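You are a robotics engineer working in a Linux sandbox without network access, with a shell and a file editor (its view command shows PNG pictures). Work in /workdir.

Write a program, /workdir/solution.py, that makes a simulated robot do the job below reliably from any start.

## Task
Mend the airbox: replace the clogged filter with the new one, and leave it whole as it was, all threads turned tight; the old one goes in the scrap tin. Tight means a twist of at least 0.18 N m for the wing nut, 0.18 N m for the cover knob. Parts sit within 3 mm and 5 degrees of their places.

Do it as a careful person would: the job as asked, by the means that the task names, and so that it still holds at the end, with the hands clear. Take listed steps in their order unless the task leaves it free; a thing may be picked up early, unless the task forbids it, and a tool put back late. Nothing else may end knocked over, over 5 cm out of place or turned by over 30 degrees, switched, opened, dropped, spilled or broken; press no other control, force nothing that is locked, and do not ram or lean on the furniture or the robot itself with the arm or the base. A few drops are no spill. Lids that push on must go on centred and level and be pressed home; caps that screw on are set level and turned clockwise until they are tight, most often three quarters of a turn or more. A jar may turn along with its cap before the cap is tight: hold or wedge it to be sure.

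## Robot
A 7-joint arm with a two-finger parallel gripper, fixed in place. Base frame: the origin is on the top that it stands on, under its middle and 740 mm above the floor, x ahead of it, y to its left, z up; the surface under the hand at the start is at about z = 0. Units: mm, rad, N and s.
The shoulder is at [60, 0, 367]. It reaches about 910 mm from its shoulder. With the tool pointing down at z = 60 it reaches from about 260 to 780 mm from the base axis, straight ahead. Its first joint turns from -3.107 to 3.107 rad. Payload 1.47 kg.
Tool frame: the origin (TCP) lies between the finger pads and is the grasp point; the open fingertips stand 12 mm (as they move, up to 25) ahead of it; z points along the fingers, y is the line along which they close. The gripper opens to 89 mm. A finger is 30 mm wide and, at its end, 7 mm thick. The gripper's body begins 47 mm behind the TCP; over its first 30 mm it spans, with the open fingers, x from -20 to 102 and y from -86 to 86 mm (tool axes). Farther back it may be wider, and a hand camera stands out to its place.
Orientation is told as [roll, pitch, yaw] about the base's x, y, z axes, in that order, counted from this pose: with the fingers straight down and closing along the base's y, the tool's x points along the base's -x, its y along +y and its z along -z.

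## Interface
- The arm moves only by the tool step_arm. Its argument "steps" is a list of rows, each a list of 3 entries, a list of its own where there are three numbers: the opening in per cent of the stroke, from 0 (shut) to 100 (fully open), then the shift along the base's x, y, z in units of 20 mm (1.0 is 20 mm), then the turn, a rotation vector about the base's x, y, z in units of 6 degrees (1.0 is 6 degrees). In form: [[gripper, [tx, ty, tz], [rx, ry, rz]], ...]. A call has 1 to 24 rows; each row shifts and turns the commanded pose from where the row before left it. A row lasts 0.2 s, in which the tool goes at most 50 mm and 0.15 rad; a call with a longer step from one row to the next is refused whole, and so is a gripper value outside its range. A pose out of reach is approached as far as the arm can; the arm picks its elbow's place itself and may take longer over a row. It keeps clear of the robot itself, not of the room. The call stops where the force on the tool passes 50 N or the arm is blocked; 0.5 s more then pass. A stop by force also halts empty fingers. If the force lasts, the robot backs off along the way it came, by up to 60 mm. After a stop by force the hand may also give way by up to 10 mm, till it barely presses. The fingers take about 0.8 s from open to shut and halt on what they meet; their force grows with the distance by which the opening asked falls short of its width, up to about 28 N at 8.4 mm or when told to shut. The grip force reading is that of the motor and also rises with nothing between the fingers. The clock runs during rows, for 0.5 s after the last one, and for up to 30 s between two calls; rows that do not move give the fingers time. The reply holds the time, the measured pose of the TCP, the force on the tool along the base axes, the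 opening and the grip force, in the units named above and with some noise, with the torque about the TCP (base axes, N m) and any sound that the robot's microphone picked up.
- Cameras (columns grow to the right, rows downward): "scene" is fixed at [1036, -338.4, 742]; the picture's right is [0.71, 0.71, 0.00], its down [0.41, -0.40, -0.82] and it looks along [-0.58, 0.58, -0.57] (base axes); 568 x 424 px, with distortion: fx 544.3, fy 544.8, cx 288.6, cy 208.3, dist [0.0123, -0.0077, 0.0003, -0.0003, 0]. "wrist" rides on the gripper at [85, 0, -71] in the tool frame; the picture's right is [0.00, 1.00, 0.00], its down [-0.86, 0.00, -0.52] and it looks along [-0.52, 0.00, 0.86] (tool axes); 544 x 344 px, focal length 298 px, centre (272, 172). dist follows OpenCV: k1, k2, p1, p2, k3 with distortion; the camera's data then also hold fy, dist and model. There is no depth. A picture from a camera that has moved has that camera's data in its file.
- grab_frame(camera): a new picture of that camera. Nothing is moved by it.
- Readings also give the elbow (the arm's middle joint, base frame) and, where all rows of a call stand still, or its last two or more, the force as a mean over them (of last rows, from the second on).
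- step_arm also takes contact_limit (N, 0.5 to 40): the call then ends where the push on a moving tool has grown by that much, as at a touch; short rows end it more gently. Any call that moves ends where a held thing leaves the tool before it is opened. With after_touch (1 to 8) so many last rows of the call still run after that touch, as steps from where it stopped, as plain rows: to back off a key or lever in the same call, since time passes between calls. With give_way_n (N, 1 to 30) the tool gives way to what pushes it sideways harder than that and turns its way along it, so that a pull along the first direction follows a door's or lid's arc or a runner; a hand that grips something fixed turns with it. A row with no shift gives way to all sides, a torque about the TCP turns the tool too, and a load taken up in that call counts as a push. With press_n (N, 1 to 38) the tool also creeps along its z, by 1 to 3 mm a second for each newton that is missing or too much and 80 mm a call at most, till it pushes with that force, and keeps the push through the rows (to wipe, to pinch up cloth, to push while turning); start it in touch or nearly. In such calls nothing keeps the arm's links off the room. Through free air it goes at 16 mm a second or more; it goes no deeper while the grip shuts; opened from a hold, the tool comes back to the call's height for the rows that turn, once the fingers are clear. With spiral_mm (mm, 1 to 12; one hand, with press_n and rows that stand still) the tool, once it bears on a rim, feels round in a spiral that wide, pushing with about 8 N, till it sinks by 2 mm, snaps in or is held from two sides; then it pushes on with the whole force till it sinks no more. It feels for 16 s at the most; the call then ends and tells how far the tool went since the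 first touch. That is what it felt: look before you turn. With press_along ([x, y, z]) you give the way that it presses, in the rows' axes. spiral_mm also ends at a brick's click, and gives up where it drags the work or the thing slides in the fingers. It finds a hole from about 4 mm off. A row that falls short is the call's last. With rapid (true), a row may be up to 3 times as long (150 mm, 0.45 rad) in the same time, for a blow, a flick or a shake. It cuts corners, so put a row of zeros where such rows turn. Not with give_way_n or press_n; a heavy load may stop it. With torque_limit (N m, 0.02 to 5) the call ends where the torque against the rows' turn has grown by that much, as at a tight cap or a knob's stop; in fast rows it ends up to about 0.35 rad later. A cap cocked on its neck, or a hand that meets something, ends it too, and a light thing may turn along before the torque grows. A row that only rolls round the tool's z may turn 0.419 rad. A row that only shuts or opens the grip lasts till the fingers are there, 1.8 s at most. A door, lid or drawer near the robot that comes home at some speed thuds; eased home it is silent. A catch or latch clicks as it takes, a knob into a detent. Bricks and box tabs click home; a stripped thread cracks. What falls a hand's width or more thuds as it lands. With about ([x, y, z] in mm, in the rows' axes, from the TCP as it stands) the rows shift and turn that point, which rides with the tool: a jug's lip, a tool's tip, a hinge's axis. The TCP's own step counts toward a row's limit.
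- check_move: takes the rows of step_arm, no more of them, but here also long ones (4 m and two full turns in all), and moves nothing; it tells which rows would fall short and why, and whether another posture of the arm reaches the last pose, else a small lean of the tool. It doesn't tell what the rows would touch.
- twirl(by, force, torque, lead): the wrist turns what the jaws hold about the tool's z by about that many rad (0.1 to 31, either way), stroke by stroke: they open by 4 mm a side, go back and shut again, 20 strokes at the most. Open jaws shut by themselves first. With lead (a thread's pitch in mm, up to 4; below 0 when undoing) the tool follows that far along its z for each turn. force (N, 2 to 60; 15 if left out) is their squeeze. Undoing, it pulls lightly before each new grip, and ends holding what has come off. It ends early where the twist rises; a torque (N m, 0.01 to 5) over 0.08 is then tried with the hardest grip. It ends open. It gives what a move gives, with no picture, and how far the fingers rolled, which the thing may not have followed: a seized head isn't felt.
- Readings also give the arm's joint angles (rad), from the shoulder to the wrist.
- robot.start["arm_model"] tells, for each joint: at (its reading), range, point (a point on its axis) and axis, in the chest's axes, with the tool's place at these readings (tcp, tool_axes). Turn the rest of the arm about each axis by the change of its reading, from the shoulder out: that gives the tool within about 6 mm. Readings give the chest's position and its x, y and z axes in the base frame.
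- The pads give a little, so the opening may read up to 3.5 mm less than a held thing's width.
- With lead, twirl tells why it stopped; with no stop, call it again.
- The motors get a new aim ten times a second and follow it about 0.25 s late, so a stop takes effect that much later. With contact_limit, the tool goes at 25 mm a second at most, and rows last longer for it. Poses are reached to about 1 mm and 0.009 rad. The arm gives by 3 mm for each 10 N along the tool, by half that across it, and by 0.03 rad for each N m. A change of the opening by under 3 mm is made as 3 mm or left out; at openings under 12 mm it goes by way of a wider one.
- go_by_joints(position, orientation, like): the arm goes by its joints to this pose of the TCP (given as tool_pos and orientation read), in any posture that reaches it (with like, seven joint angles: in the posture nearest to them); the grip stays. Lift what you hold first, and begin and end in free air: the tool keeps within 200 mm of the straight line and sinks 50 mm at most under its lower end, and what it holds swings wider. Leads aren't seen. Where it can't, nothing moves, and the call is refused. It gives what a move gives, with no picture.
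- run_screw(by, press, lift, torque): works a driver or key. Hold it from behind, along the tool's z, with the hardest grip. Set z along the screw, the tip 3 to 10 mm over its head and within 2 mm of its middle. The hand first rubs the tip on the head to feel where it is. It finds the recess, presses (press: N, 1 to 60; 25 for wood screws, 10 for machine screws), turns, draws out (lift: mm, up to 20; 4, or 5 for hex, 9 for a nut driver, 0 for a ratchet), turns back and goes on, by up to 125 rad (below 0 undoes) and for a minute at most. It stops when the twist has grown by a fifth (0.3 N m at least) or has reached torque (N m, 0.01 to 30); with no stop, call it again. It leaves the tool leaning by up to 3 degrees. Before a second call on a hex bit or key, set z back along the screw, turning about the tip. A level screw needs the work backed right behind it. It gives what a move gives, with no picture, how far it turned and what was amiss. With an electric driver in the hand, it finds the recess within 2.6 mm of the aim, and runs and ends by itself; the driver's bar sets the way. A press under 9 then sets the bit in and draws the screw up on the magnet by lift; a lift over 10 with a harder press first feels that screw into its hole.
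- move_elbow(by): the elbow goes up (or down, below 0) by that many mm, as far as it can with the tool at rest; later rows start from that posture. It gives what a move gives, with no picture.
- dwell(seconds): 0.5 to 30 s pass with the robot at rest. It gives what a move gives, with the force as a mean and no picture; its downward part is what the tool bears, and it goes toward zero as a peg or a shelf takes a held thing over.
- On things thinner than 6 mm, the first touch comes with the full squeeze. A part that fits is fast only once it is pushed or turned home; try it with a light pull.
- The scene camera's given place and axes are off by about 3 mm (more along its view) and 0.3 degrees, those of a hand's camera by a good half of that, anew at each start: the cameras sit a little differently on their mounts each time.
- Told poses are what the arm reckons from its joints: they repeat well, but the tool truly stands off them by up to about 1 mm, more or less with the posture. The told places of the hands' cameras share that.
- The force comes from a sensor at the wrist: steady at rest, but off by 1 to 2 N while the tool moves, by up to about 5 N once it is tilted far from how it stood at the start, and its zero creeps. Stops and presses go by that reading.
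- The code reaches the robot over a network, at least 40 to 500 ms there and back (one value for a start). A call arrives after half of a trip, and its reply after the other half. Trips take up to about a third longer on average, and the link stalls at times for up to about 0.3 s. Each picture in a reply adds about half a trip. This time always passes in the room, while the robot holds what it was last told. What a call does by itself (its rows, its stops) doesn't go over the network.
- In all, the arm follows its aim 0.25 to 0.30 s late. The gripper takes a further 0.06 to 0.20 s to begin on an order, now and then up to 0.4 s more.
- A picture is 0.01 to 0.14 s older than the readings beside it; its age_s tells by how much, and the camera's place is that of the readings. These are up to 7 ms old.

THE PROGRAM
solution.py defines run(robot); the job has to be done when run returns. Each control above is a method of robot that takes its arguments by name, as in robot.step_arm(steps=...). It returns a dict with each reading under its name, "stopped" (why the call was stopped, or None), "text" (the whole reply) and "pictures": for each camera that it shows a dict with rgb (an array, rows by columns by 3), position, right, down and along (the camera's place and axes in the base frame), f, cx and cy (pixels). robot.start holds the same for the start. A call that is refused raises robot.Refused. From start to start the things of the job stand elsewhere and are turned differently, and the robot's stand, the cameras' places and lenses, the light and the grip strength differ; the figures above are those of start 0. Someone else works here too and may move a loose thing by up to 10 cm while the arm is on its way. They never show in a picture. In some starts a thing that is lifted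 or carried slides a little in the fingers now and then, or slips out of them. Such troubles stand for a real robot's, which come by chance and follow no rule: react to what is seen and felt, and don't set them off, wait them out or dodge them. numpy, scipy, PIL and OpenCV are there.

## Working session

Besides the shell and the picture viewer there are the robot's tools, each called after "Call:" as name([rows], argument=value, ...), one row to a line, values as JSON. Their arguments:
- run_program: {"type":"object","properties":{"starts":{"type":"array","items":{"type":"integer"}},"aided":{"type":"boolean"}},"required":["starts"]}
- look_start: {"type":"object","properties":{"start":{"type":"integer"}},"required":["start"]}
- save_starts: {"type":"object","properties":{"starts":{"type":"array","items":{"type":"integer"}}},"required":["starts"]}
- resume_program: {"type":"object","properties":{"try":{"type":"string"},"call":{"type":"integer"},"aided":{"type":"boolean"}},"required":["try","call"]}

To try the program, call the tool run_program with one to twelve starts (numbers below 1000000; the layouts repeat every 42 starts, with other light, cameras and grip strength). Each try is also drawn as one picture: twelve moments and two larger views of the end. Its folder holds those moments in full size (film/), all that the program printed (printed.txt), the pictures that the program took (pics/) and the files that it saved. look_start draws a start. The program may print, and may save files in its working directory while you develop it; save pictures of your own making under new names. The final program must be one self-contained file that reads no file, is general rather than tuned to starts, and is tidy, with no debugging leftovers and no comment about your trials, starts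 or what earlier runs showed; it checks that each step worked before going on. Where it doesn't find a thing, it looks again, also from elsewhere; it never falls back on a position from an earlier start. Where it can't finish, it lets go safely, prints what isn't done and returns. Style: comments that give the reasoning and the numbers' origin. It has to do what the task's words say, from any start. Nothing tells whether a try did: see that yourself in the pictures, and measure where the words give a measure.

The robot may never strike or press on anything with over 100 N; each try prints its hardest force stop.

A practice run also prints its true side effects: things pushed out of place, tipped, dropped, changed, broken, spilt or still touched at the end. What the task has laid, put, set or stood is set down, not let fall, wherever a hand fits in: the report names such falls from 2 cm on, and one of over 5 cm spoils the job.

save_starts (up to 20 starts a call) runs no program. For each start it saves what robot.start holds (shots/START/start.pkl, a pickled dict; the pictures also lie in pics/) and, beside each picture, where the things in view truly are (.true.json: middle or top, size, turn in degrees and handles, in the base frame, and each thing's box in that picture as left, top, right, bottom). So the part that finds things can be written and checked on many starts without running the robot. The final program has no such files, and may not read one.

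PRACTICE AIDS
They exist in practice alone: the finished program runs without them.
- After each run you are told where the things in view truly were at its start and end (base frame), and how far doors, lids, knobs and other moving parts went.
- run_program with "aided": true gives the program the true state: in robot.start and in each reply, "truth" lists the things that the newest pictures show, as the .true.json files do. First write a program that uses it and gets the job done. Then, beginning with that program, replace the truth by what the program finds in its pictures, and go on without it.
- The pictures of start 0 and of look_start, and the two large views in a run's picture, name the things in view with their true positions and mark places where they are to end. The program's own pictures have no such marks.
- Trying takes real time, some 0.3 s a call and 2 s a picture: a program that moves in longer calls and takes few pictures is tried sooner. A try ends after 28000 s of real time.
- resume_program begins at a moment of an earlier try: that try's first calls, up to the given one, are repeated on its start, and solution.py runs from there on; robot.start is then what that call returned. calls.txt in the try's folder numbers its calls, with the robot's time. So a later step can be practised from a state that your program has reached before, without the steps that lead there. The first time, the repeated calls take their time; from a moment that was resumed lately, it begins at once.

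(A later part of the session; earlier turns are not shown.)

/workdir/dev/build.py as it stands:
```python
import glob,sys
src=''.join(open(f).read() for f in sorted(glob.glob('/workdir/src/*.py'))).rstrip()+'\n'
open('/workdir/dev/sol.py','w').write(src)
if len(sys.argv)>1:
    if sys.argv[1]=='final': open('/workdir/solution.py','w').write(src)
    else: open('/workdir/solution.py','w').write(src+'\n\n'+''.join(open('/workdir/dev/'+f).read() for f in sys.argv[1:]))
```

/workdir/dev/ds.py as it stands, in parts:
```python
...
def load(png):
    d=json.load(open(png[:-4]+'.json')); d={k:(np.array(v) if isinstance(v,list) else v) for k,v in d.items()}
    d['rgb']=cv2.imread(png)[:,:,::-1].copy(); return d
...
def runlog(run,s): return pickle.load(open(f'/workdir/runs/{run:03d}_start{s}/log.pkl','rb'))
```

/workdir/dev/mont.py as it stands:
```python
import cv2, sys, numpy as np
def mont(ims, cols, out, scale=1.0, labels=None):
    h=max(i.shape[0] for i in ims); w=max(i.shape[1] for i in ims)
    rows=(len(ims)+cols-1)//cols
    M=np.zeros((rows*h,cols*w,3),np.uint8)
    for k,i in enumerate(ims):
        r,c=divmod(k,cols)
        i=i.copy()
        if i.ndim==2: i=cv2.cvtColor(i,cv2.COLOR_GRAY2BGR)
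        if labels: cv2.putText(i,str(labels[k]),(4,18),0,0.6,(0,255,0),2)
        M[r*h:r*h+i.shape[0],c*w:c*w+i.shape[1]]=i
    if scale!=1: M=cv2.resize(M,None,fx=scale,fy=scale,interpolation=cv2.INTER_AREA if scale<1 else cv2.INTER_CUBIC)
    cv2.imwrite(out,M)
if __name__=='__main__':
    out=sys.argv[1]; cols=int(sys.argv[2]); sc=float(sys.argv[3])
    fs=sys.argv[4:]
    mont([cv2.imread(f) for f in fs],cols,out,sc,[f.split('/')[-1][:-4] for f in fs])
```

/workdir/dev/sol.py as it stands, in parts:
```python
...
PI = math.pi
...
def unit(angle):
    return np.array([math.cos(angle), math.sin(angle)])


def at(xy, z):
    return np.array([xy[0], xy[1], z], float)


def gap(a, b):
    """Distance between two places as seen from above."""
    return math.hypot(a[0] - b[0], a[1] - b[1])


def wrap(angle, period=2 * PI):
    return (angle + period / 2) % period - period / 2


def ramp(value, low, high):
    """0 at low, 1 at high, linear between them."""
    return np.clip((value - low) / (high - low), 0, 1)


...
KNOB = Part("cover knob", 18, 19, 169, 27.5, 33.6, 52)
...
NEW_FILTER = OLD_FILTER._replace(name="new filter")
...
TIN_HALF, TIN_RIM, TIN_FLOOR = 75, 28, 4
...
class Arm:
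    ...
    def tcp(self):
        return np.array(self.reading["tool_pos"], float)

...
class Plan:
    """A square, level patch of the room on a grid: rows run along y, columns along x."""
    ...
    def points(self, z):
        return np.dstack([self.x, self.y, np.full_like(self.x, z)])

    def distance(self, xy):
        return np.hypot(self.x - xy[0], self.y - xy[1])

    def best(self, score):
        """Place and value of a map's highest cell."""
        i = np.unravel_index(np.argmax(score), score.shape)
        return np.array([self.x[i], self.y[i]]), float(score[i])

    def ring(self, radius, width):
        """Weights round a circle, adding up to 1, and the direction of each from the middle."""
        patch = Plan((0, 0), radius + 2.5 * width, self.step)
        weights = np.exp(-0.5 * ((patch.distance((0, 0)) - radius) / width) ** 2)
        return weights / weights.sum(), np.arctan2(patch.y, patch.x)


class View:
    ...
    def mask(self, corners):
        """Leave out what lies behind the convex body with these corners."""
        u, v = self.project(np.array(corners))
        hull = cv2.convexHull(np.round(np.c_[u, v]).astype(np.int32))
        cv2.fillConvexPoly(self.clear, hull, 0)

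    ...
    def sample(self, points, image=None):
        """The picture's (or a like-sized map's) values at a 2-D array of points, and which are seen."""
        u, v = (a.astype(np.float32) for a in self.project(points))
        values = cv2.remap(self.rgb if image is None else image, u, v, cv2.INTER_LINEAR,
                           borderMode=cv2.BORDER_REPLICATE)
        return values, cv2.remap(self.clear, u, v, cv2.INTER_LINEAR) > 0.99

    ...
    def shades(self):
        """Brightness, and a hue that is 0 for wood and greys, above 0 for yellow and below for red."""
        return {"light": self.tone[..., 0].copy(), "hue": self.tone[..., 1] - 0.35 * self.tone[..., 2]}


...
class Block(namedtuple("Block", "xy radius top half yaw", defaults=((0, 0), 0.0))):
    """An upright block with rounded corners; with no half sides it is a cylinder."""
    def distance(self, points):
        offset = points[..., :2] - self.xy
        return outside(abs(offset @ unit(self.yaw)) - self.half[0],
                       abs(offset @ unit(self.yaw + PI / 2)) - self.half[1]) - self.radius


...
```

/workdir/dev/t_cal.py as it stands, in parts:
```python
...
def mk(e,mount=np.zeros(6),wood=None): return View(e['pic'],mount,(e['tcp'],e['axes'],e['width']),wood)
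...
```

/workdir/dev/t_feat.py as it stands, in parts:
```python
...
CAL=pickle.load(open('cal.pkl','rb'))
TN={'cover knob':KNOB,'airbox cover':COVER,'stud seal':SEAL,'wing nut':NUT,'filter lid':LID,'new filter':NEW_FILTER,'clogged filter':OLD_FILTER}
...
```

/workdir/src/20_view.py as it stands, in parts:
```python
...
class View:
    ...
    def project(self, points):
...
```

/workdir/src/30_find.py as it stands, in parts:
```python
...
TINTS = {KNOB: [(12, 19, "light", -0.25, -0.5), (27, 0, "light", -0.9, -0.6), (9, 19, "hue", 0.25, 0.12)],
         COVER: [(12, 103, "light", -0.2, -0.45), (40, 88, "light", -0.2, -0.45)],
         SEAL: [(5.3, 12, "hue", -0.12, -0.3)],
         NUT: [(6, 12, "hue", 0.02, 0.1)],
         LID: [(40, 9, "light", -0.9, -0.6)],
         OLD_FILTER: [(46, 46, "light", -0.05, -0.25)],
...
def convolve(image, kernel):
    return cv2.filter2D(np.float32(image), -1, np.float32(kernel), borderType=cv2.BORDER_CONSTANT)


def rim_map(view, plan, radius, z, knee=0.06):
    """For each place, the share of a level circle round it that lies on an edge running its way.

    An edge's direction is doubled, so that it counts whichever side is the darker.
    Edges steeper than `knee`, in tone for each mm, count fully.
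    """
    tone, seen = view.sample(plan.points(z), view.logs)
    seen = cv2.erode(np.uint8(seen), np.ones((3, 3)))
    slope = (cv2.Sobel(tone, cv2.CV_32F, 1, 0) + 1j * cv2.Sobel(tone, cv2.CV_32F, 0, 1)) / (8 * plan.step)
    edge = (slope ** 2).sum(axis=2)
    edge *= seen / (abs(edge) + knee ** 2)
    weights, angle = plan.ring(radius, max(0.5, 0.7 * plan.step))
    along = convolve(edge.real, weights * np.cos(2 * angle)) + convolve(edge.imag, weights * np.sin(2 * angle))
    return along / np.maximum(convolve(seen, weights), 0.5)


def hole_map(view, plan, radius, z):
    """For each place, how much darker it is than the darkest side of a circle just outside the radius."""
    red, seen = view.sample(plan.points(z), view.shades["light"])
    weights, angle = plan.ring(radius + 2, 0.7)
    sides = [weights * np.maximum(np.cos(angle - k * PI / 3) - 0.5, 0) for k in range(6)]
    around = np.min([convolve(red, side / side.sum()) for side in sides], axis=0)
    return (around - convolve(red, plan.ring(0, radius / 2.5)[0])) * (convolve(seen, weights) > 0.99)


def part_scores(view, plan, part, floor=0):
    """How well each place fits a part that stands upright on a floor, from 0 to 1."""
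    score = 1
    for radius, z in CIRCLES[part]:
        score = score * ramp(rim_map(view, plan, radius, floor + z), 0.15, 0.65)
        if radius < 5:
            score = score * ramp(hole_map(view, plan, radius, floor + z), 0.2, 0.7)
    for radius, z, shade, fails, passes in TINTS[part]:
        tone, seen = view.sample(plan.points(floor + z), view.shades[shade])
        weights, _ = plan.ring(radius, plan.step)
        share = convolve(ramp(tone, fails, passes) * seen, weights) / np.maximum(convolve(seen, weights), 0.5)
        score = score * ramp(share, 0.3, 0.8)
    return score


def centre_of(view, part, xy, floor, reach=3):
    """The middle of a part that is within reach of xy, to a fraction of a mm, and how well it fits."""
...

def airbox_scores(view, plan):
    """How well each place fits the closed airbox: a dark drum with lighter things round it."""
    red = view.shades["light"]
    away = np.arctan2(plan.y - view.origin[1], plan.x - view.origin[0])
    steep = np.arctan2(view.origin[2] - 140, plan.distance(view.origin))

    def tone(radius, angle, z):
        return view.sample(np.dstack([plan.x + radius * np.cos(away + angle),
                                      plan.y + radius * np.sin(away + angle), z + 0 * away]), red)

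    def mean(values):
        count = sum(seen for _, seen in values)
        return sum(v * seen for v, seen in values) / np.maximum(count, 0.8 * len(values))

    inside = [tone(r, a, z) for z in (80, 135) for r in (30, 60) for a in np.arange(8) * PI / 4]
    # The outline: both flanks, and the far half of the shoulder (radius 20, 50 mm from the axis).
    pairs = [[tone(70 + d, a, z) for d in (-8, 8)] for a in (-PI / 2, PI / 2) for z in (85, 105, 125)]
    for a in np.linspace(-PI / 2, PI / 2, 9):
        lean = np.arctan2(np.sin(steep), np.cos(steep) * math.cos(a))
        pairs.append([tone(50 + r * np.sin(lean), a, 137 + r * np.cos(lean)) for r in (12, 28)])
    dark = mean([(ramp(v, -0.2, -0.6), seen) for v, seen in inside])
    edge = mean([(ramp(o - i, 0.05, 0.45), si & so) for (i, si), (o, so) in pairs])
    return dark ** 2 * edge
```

```bash
cd /workdir/dev && cat > t_h2.py <<'E'
from t_feat import *
import collections
def hand(e):
    p=e['pic']; r,d,a=p['right'],p['down'],p['along']
    return p['position'],np.array([r,d,a])
L=runlog(21,4)
for e in L[8:16]:
    o,A=hand(e); print(e['tag'],np.round((o-e['tcp'])@e['axes'],2),np.round((A@e['axes'])[2],4),np.round(e['axes'][:,2],4))
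for s,i in ((4,8),(4,9),(5,8),(5,9),(7,8),(7,9),(8,8),(8,9)):
    e=runlog(21,s)[i]; p,wood=CAL[f'/workdir/runs/021_start{s}/log.pkl']; v=mk(e,p[:6],wood)
    xy,fit=centre_of(v,KNOB,e['tcp'][:2],e['tcp'][2]-27.5,4); print(s,e['tag'],np.round((at(xy,e['tcp'][2]-8.5)-e['tcp'])@e['axes'],2),np.round(v.project(at(xy,e['tcp'][2]-8.5)),1),e['width'])
E
python3 t_h2.py
```

```text
lifted cover knob [ 84.85   0.73 -71.83] [-0.5174 -0.0013  0.8557] [-0.002  0.    -1.   ]
carried cover knob [ 85.63   0.94 -72.  ] [-5.184e-01  5.000e-04  8.552e-01] [ 0.0043  0.0025 -1.    ]
released cover knob [ 85.54   0.69 -72.  ] [-5.178e-01  4.000e-04  8.556e-01] [ 9.e-04  5.e-04 -1.e+00]
pre cover [ 85.65   0.82 -72.17] [-5.169e-01 -3.000e-04  8.561e-01] [ 0.001  -0.0017 -1.    ]
at cover [ 85.57   0.55 -72.07] [-5.17e-01 -3.00e-04  8.56e-01] [ 0.001  -0.0017 -1.    ]
grasped cover [ 85.76   0.54 -71.9 ] [-5.185e-01  1.000e-04  8.551e-01] [-0.0017 -0.001  -1.    ]
lifted cover [ 85.61   0.54 -71.97] [-5.170e-01 -2.000e-04  8.559e-01] [-7.0e-04 -2.7e-03 -1.0e+00]
carried cover [ 85.74   0.76 -71.8 ] [-5.179e-01 -6.000e-04  8.554e-01] [-0.0017 -0.001  -1.    ]
4 lifted cover knob [0.55 0.81 8.5 ] [273.5 253.7] 34.4
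4 carried cover knob [0.97 1.24 8.51] [273.6 253.7] 34.4
5 lifted cover knob [-1.76  0.96  8.5 ] [269.3 254.1] 33.1
5 carried cover knob [-0.61  0.81  8.5 ] [269.  254.3] 33.1
7 lifted cover knob [-0.21 -0.6   8.5 ] [271.1 257.9] 34.3
7 carried cover knob [-0.82  1.18  8.5 ] [271.3 259.6] 33.5
8 lifted cover knob [-1.61  0.2   8.5 ] [276.6 257.7] 34.3
8 carried cover knob [-1.24  0.9   8.5 ] [276.7 257.6] 34.3
```

```bash
cd /workdir && python3 - <<'E'
s=open('src/30_find.py').read()
a=s.index('def rim_map('); b=s.index('def hole_map(')
s=s[:a]+'''def edge_map(view, plan, z, knee=0.06):
    """The edges on a level plane as complex numbers, and which places are seen.

    An edge's direction is doubled, so that it counts whichever side is the darker.
    Edges steeper than `knee`, in tone for each mm, count about fully.
    """
    tone, seen = view.sample(plan.points(z), view.logs)
    seen = cv2.erode(np.uint8(seen), np.ones((3, 3)))
    slope = (cv2.Sobel(tone, cv2.CV_32F, 1, 0) + 1j * cv2.Sobel(tone, cv2.CV_32F, 0, 1)) / (8 * plan.step)
    edge = (slope ** 2).sum(axis=2)
    return edge * seen / (abs(edge) + knee ** 2), seen


def outline_map(edge, seen, weights, normal):
    """For each place, the share of an outline round it that lies on edges running its way."""
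    along = convolve(edge.real, weights * np.cos(2 * normal)) + convolve(edge.imag, weights * np.sin(2 * normal))
    return along / np.maximum(convolve(seen, weights), 0.5)


def rim_map(view, plan, radius, z, knee=0.06):
    return outline_map(*edge_map(view, plan, z, knee), *plan.ring(radius, max(0.5, 0.7 * plan.step)))


def tint_map(view, plan, radius, z, shade, fails, passes):
    """For each place, how well a circle round it has a shade."""
    tone, seen = view.sample(plan.points(z), view.shades[shade])
    weights, _ = plan.ring(radius, plan.step)
    return convolve(ramp(tone, fails, passes) * seen, weights) / np.maximum(convolve(seen, weights), 0.5)


'''+s[b:]
a=s.index('    for radius, z, shade, fails, passes in TINTS'); b=s.index('    return score\n')
s=s[:a]+'''    for radius, z, *shade in TINTS[part]:
        score = score * ramp(tint_map(view, plan, radius, floor + z, *shade), 0.3, 0.8)
'''+s[b:]
s=s.replace('''def airbox_scores(''','''def find_tin(views, plan):
    """The scrap tin as a block, and how well it fits: a square rim round a yellow label."""
    edge, seen = (sum(maps) for maps in zip(*(edge_map(view, plan, TIN_RIM, 0.03) for view in views)))
    label = np.max([tint_map(view, plan, 10, TIN_FLOOR, "hue", 0.08, 0.2) for view in views], axis=0)
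    patch, fits = Plan((0, 0), 1.5 * TIN_HALF, plan.step), []
    for yaw in np.radians(np.arange(0, 90, 2)):
        u, v = (abs(patch.points(0)[..., :2] @ unit(yaw + side)) for side in (0, PI / 2))
        # The rim is 3 mm wide, and straight but for the last 15 mm of each side.
        weights = np.exp(-0.5 * ((np.maximum(u, v) - TIN_HALF + 1.5) / 1.5) ** 2) * (np.minimum(u, v) < TIN_HALF - 15)
        fit = outline_map(edge, seen, weights / weights.sum(), yaw + (v > u) * PI / 2)
        xy, score = plan.best(fit * (0.5 + 0.5 * ramp(label, 0.1, 0.4)))
        fits.append((score, Block(xy, 0, TIN_RIM, (TIN_HALF, TIN_HALF), yaw)))
    return max(fits, key=lambda fit: fit[0])


def airbox_scores(''')
open('src/30_find.py','w').write(s)
E
python3 dev/build.py; cd dev; cat > t_tin.py <<'E'
from t_feat import *
import sol
for f,(p,wood) in CAL.items():
    if '020' in f: continue
    L=pickle.load(open(f,'rb')); T0=[x for e in L for x in e['truth'] if x['name']=='cover knob'][0]['centre']; off=p[6:8]-T0[:2]
    out=[]; t=time.time()
    for tag in ('high','look tin','far filter lid'):
        E=[e for e in L if e['tag']==tag]; X=[x for e in E for x in e['truth'] if x['name']=='scrap tin']
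        if not X: continue
        V=[mk(e,p[:6],wood) for e in E]; c=np.array(X[0]['centre'][:2])+off
        plan=Plan(p[6:8],430,2) if tag=='high' else Plan(c+30,240,2)
        s,b=find_tin(V,plan)
        for v in V: v.mask([at(c+110*unit(a),z) for a in np.arange(8)*PI/4 for z in (0,28)])
        s2,_=find_tin(V,plan) if tag=='high' else (0,0)
        out.append(f"{tag[:4]} {s:.2f} {s2:.2f} e{gap(b.xy,c):.0f} y{wrap(np.degrees(b.yaw)-X[0]['yaw'],90):.0f}")
    V=[mk(e,p[:6],wood) for e in L if e['tag']=='high']; X=[x for e in L[:4] for x in e['truth'] if x['name']=='new filter']
    plan=Plan(p[6:8],430,2); sc=np.max([part_scores(v,plan,NEW_FILTER) for v in V],0); xy,s=plan.best(sc)
    print(f.split('/')[3][1:],*out,'filter %.2f %.2f e%.0f'%(s,(sc*(plan.distance(xy)>30)).max(),gap(xy,X[0]['centre'])),'t%.0f'%(time.time()-t),sep=' | ')
E
python3 t_tin.py
```

```text
19_start1 | filter 1.00 0.02 e5 | t0
19_start10 | filter 1.00 0.03 e2 | t0
19_start11 | filter 1.00 0.04 e6 | t0
19_start12 | filter 1.00 0.02 e4 | t0
19_start15 | high 0.86 0.24 e4 y-2 | filter 1.00 0.02 e1 | t2
19_start20 | high 0.82 0.27 e4 y-1 | filter 1.00 0.03 e3 | t2
19_start21 | filter 1.00 0.02 e3 | t0
19_start26 | high 0.78 0.29 e3 y-1 | filter 1.00 0.03 e3 | t2
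19_start29 | filter 1.00 0.01 e3 | t0
19_start4 | high 0.81 0.27 e1 y0 | filter 1.00 0.04 e4 | t2
19_start5 | high 0.72 0.33 e2 y0 | filter 1.00 0.02 e3 | t2
19_start6 | filter 1.00 0.02 e3 | t0
21_start10 | look 0.88 0.00 e0 y0 | filter 1.00 0.03 e2 | t1
21_start12 | look 0.86 0.00 e4 y0 | filter 1.00 0.02 e4 | t1
21_start13 | high 0.81 0.32 e1 y0 | look 0.86 0.00 e2 y0 | far  0.48 0.00 e152 y40 | filter 1.00 0.04 e2 | t3
21_start15 | high 0.84 0.24 e2 y0 | look 0.90 0.00 e4 y0 | filter 1.00 0.02 e1 | t2
21_start2 | high 0.79 0.23 e2 y-1 | filter 1.00 0.04 e5 | t2
21_start20 | high 0.83 0.28 e4 y-1 | look 0.89 0.00 e4 y-1 | filter 1.00 0.02 e2 | t2
21_start3 | look 0.83 0.00 e2 y0 | far  0.79 0.00 e3 y0 | filter 1.00 0.03 e4 | t1
21_start4 | high 0.81 0.28 e1 y0 | look 0.81 0.00 e3 y0 | far  0.61 0.00 e2 y0 | filter 1.00 0.03 e5 | t3
21_start5 | high 0.72 0.33 e2 y0 | look 0.86 0.00 e0 y2 | far  0.39 0.00 e2 y2 | filter 1.00 0.02 e3 | t3
21_start7 | filter 1.00 0.03 e4 | t0
21_start8 | high 0.78 0.28 e1 y1 | look 0.86 0.00 e3 y1 | far  0.88 0.00 e2 y1 | filter 1.00 0.04 e2 | t3
21_start9 | look 0.77 0.00 e4 y1 | far  0.86 0.00 e2 y-1 | filter 1.00 0.04 e3 | t1
```

```bash
cd /workdir/dev; cat > t_tin.py <<'E'
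from t_feat import *
from mont import mont
ims=[]
for f,(p,wood) in CAL.items():
    if '020' in f: continue
    L=pickle.load(open(f,'rb')); T0=[x for e in L for x in e['truth'] if x['name']=='cover knob'][0]['centre']; off=p[6:8]-T0[:2]
    out=[]; t=time.time()
    for tag in ('high','look tin'):
        E=[e for e in L if e['tag']==tag]; X=[x for e in E for x in e['truth'] if x['name']=='air scrap']
        if not X: continue
        V=[mk(e,p[:6],wood) for e in E]; c=np.array(X[0]['top'][:2])+off
        plan=Plan(p[6:8],430,2) if tag=='high' else Plan(c+30,240,2)
        s,b=find_tin(V,plan)
        if tag!='high':
            pl=Plan(c,100,1); im,_=V[0].sample(pl.points(28)); im=im[:,:,::-1].astype('u1').copy()
            for cc,y,col in((b.xy,b.yaw,(0,255,0)),):
                cv2.polylines(im,[np.int32([cc-c+100+75*1.414*unit(y+PI/4+k*PI/2) for k in range(4)])],True,col)
            ims.append(im)
        for v in V: v.mask([at(c+110*unit(a),z) for a in np.arange(8)*PI/4 for z in (0,28)])
        s2,_=find_tin(V,plan)
        u=(c-p[6:8])/gap(c,p[6:8])
        out.append(f"{s:.2f} {s2:.2f} e{(b.xy-c)@u:.0f},{np.cross(u,b.xy-c):.0f} y{wrap(np.degrees(b.yaw)-X[0]['yaw'],90):.0f}")
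    print(f.split('/')[3][1:],*out,sep=' | ',end=' ;; ')
mont(ims,6,'/tmp/a.png')
E
python3 t_tin.py 2>&1 | grep -v Deprec
```

```text
  out.append(f"{s:.2f} {s2:.2f} e{(b.xy-c)@u:.0f},{np.cross(u,b.xy-c):.0f} y{wrap(np.degrees(b.yaw)-X[0]['yaw'],90):.0f}")
19_start1 | 0.78 0.23 e-1,-0 y0 ;; 19_start10 | 0.82 0.28 e-3,-0 y0 ;; 19_start11 | 0.76 0.26 e-0,3 y-1 ;; 19_start12 | 0.81 0.26 e-2,1 y0 ;; 19_start15 | 0.86 0.24 e-4,0 y-2 ;; 19_start20 | 0.82 0.27 e-4,1 y-1 ;; 19_start21 | 0.78 0.22 e-1,2 y-1 ;; 19_start26 | 0.78 0.29 e-3,-1 y-1 ;; 19_start29 | 0.76 0.27 e-1,-1 y0 ;; 19_start4 | 0.81 0.27 e-1,1 y0 ;; 19_start5 | 0.72 0.33 e0,2 y0 ;; 19_start6 | 0.84 0.25 e2,2 y0 ;; 21_start10 | 0.83 0.28 e-3,-0 y0 | 0.88 0.31 e0,0 y0 ;; 21_start12 | 0.80 0.26 e-2,1 y0 | 0.86 0.27 e-4,1 y0 ;; 21_start13 | 0.81 0.32 e-1,1 y0 | 0.86 0.27 e-2,-0 y0 ;; 21_start15 | 0.84 0.24 e-2,0 y0 | 0.90 0.30 e-4,0 y0 ;; 21_start2 | 0.79 0.23 e-2,0 y-1 ;; 21_start20 | 0.83 0.28 e-4,1 y-1 | 0.89 0.28 e-4,1 y-1 ;; 21_start3 | 0.80 0.25 e-1,1 y0 | 0.83 0.22 e-2,0 y0 ;; 21_start4 | 0.81 0.28 e-1,1 y0 | 0.81 0.29 e-2,2 y0 ;; 21_start5 | 0.72 0.33 e0,2 y0 | 0.86 0.26 e0,0 y2 ;; 21_start7 | 0.84 0.30 e-3,1 y0 ;; 21_start8 | 0.78 0.28 e-1,1 y1 | 0.86 0.29 e-2,2 y1 ;; 21_start9 | 0.75 0.31 e-2,3 y-1 | 0.77 0.29 e-2,4 y1 ;; 
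```

View /tmp/a.png

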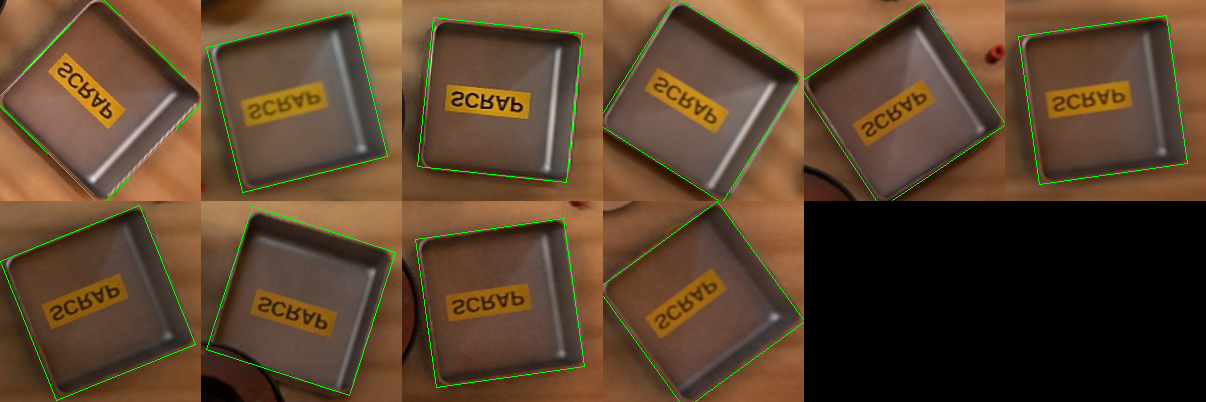

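```bash
cd /workdir/dev && cat > t_h.py <<'E'
from t_feat import *
import collections
ST=collections.defaultdict(list)
for f,(p,wood) in CAL.items():
    if '019' in f: continue
    L=pickle.load(open(f,'rb')); T0=[x for e in L for x in e['truth'] if x['name']=='cover knob'][0]['centre']; off=p[6:8]-T0[:2]
    m=np.median([(e['pic']['position']-e['tcp'])@e['axes'] for e in L if e['cam']=='wrist'],0)
    ref={}
    for e in L:
        w=e['tag'].split()
        if w[0] not in('pre','grasped','over'): continue
        name=' '.join(w[2:] if w[0]=='over' else w[1:]); X=[x for x in e['truth'] if x['name'] in TN and TN[x['name']].name==name]
        if not X: continue
        x=X[0]; P=TN[x['name']]; c=np.array(x['centre']); tcp=e['pic']['position']-e['axes']@m
        if w[0]!='over' and c[2]>P.height/2+3: continue
        v=mk(e,p[:6],wood); yaw=math.atan2(-e['axes'][0,1],e['axes'][1,1]); R=np.array([unit(yaw),unit(yaw+PI/2)])
        if w[0]=='pre': pre=centre_of(v,P,c[:2]+off,0,4)[0]; continue
        xy,fit=centre_of(v,P,c[:2]+off,tcp[2]-P.hold,8); o=R@(tcp[:2]-xy)
        if w[0]=='grasped': ref[name]=(o,fit,R@(tcp[:2]-pre))
        else: ST[name].append('%.1f,%.1f(%.2f>%.2f|%.1f,%.1f)'%(*(o-ref[name][0]),ref[name][1],fit,*(ref[name][0]-ref[name][2])))
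for k,A in ST.items(): print(k,*A)
E
python3 t_h.py
```

```text
Traceback (most recent call last):
  File "/workdir/dev/t_h.py", line 19, in <module>
    if w[0]=='grasped': ref[name]=(o,fit,R@(tcp[:2]-pre))
                                                    ^^^
NameError: name 'pre' is not defined
```

```bash
cd /workdir/dev && sed -i "s/if '019' in f: continue/if '021' not in f: continue/" t_h.py && python3 t_h.py
```

```text
new filter -0.4,0.1(0.52>0.51|-2.7,1.4) -0.3,-0.3(0.49>0.43|-0.0,-0.1) -0.8,1.3(0.45>0.48|-0.1,-0.5) -0.2,-0.0(0.47>0.46|1.2,-0.7) -0.7,1.1(0.45>0.45|-1.3,0.1) -0.2,-1.2(0.40>0.42|-0.3,1.2) 0.1,2.6(0.48>0.45|-1.8,-2.1) -1.0,-1.9(0.42>0.43|1.0,-0.9) 0.2,0.0(0.48>0.49|0.6,-0.0)
filter lid -0.1,-0.0(0.85>0.80|-0.1,-0.1) 4.0,0.2(0.58>0.48|-0.4,0.1) -0.1,0.2(0.56>0.49|-0.8,-0.6) 0.2,-0.2(0.80>0.82|-0.4,-0.1) 0.0,0.2(0.74>0.70|-0.6,-0.2) -0.2,0.1(0.72>0.74|-0.0,1.0) -0.1,0.1(0.72>0.73|0.1,0.8) -0.0,0.2(0.77>0.75|-0.2,-0.1) 0.1,0.1(0.78>0.75|-0.0,-0.5)
wing nut 0.5,-0.2(0.52>0.56|-0.9,1.3) 1.1,-0.0(0.76>0.61|-0.8,0.3) 1.1,0.1(0.53>0.47|-1.5,-0.2) -0.3,-0.0(0.57>0.57|0.2,-0.7) 0.7,0.1(0.57>0.56|-1.8,-0.1) 0.6,-0.3(0.53>0.56|-1.0,0.6) 0.4,-0.0(0.60>0.56|-1.4,0.6) 0.9,0.3(0.66>0.60|-0.3,-2.7) 0.0,0.1(0.52>0.60|-0.9,0.2)
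seal -0.3,0.7(0.69>0.34|-0.6,-0.4) 0.3,0.3(0.58>0.55|-1.4,-0.1) 0.3,0.5(0.66>0.55|-0.8,0.3) 0.2,-0.1(0.58>0.62|-1.1,0.4) -0.1,0.1(0.67>0.50|-0.8,0.5) 0.1,-0.5(0.69>0.45|-1.0,-0.1) 0.6,0.1(0.67>0.52|-0.8,-1.2) -0.0,-0.2(0.55>0.43|-1.0,-0.8) -0.6,0.3(0.46>0.32|-1.1,-0.4)
cover -0.9,0.1(0.44>0.46|-0.4,0.3) -0.0,-0.1(0.51>0.52|-1.0,-1.7) 0.9,0.2(0.41>0.45|-1.4,1.3) 1.3,0.0(0.40>0.48|-0.8,-0.5)
cover knob -0.4,-0.1(0.84>0.80|-0.5,-0.0) -0.1,-0.1(0.84>0.81|-0.3,-0.0) 0.0,0.2(0.88>0.87|0.0,0.3) 0.2,0.2(0.80>0.85|-0.5,0.1)
```

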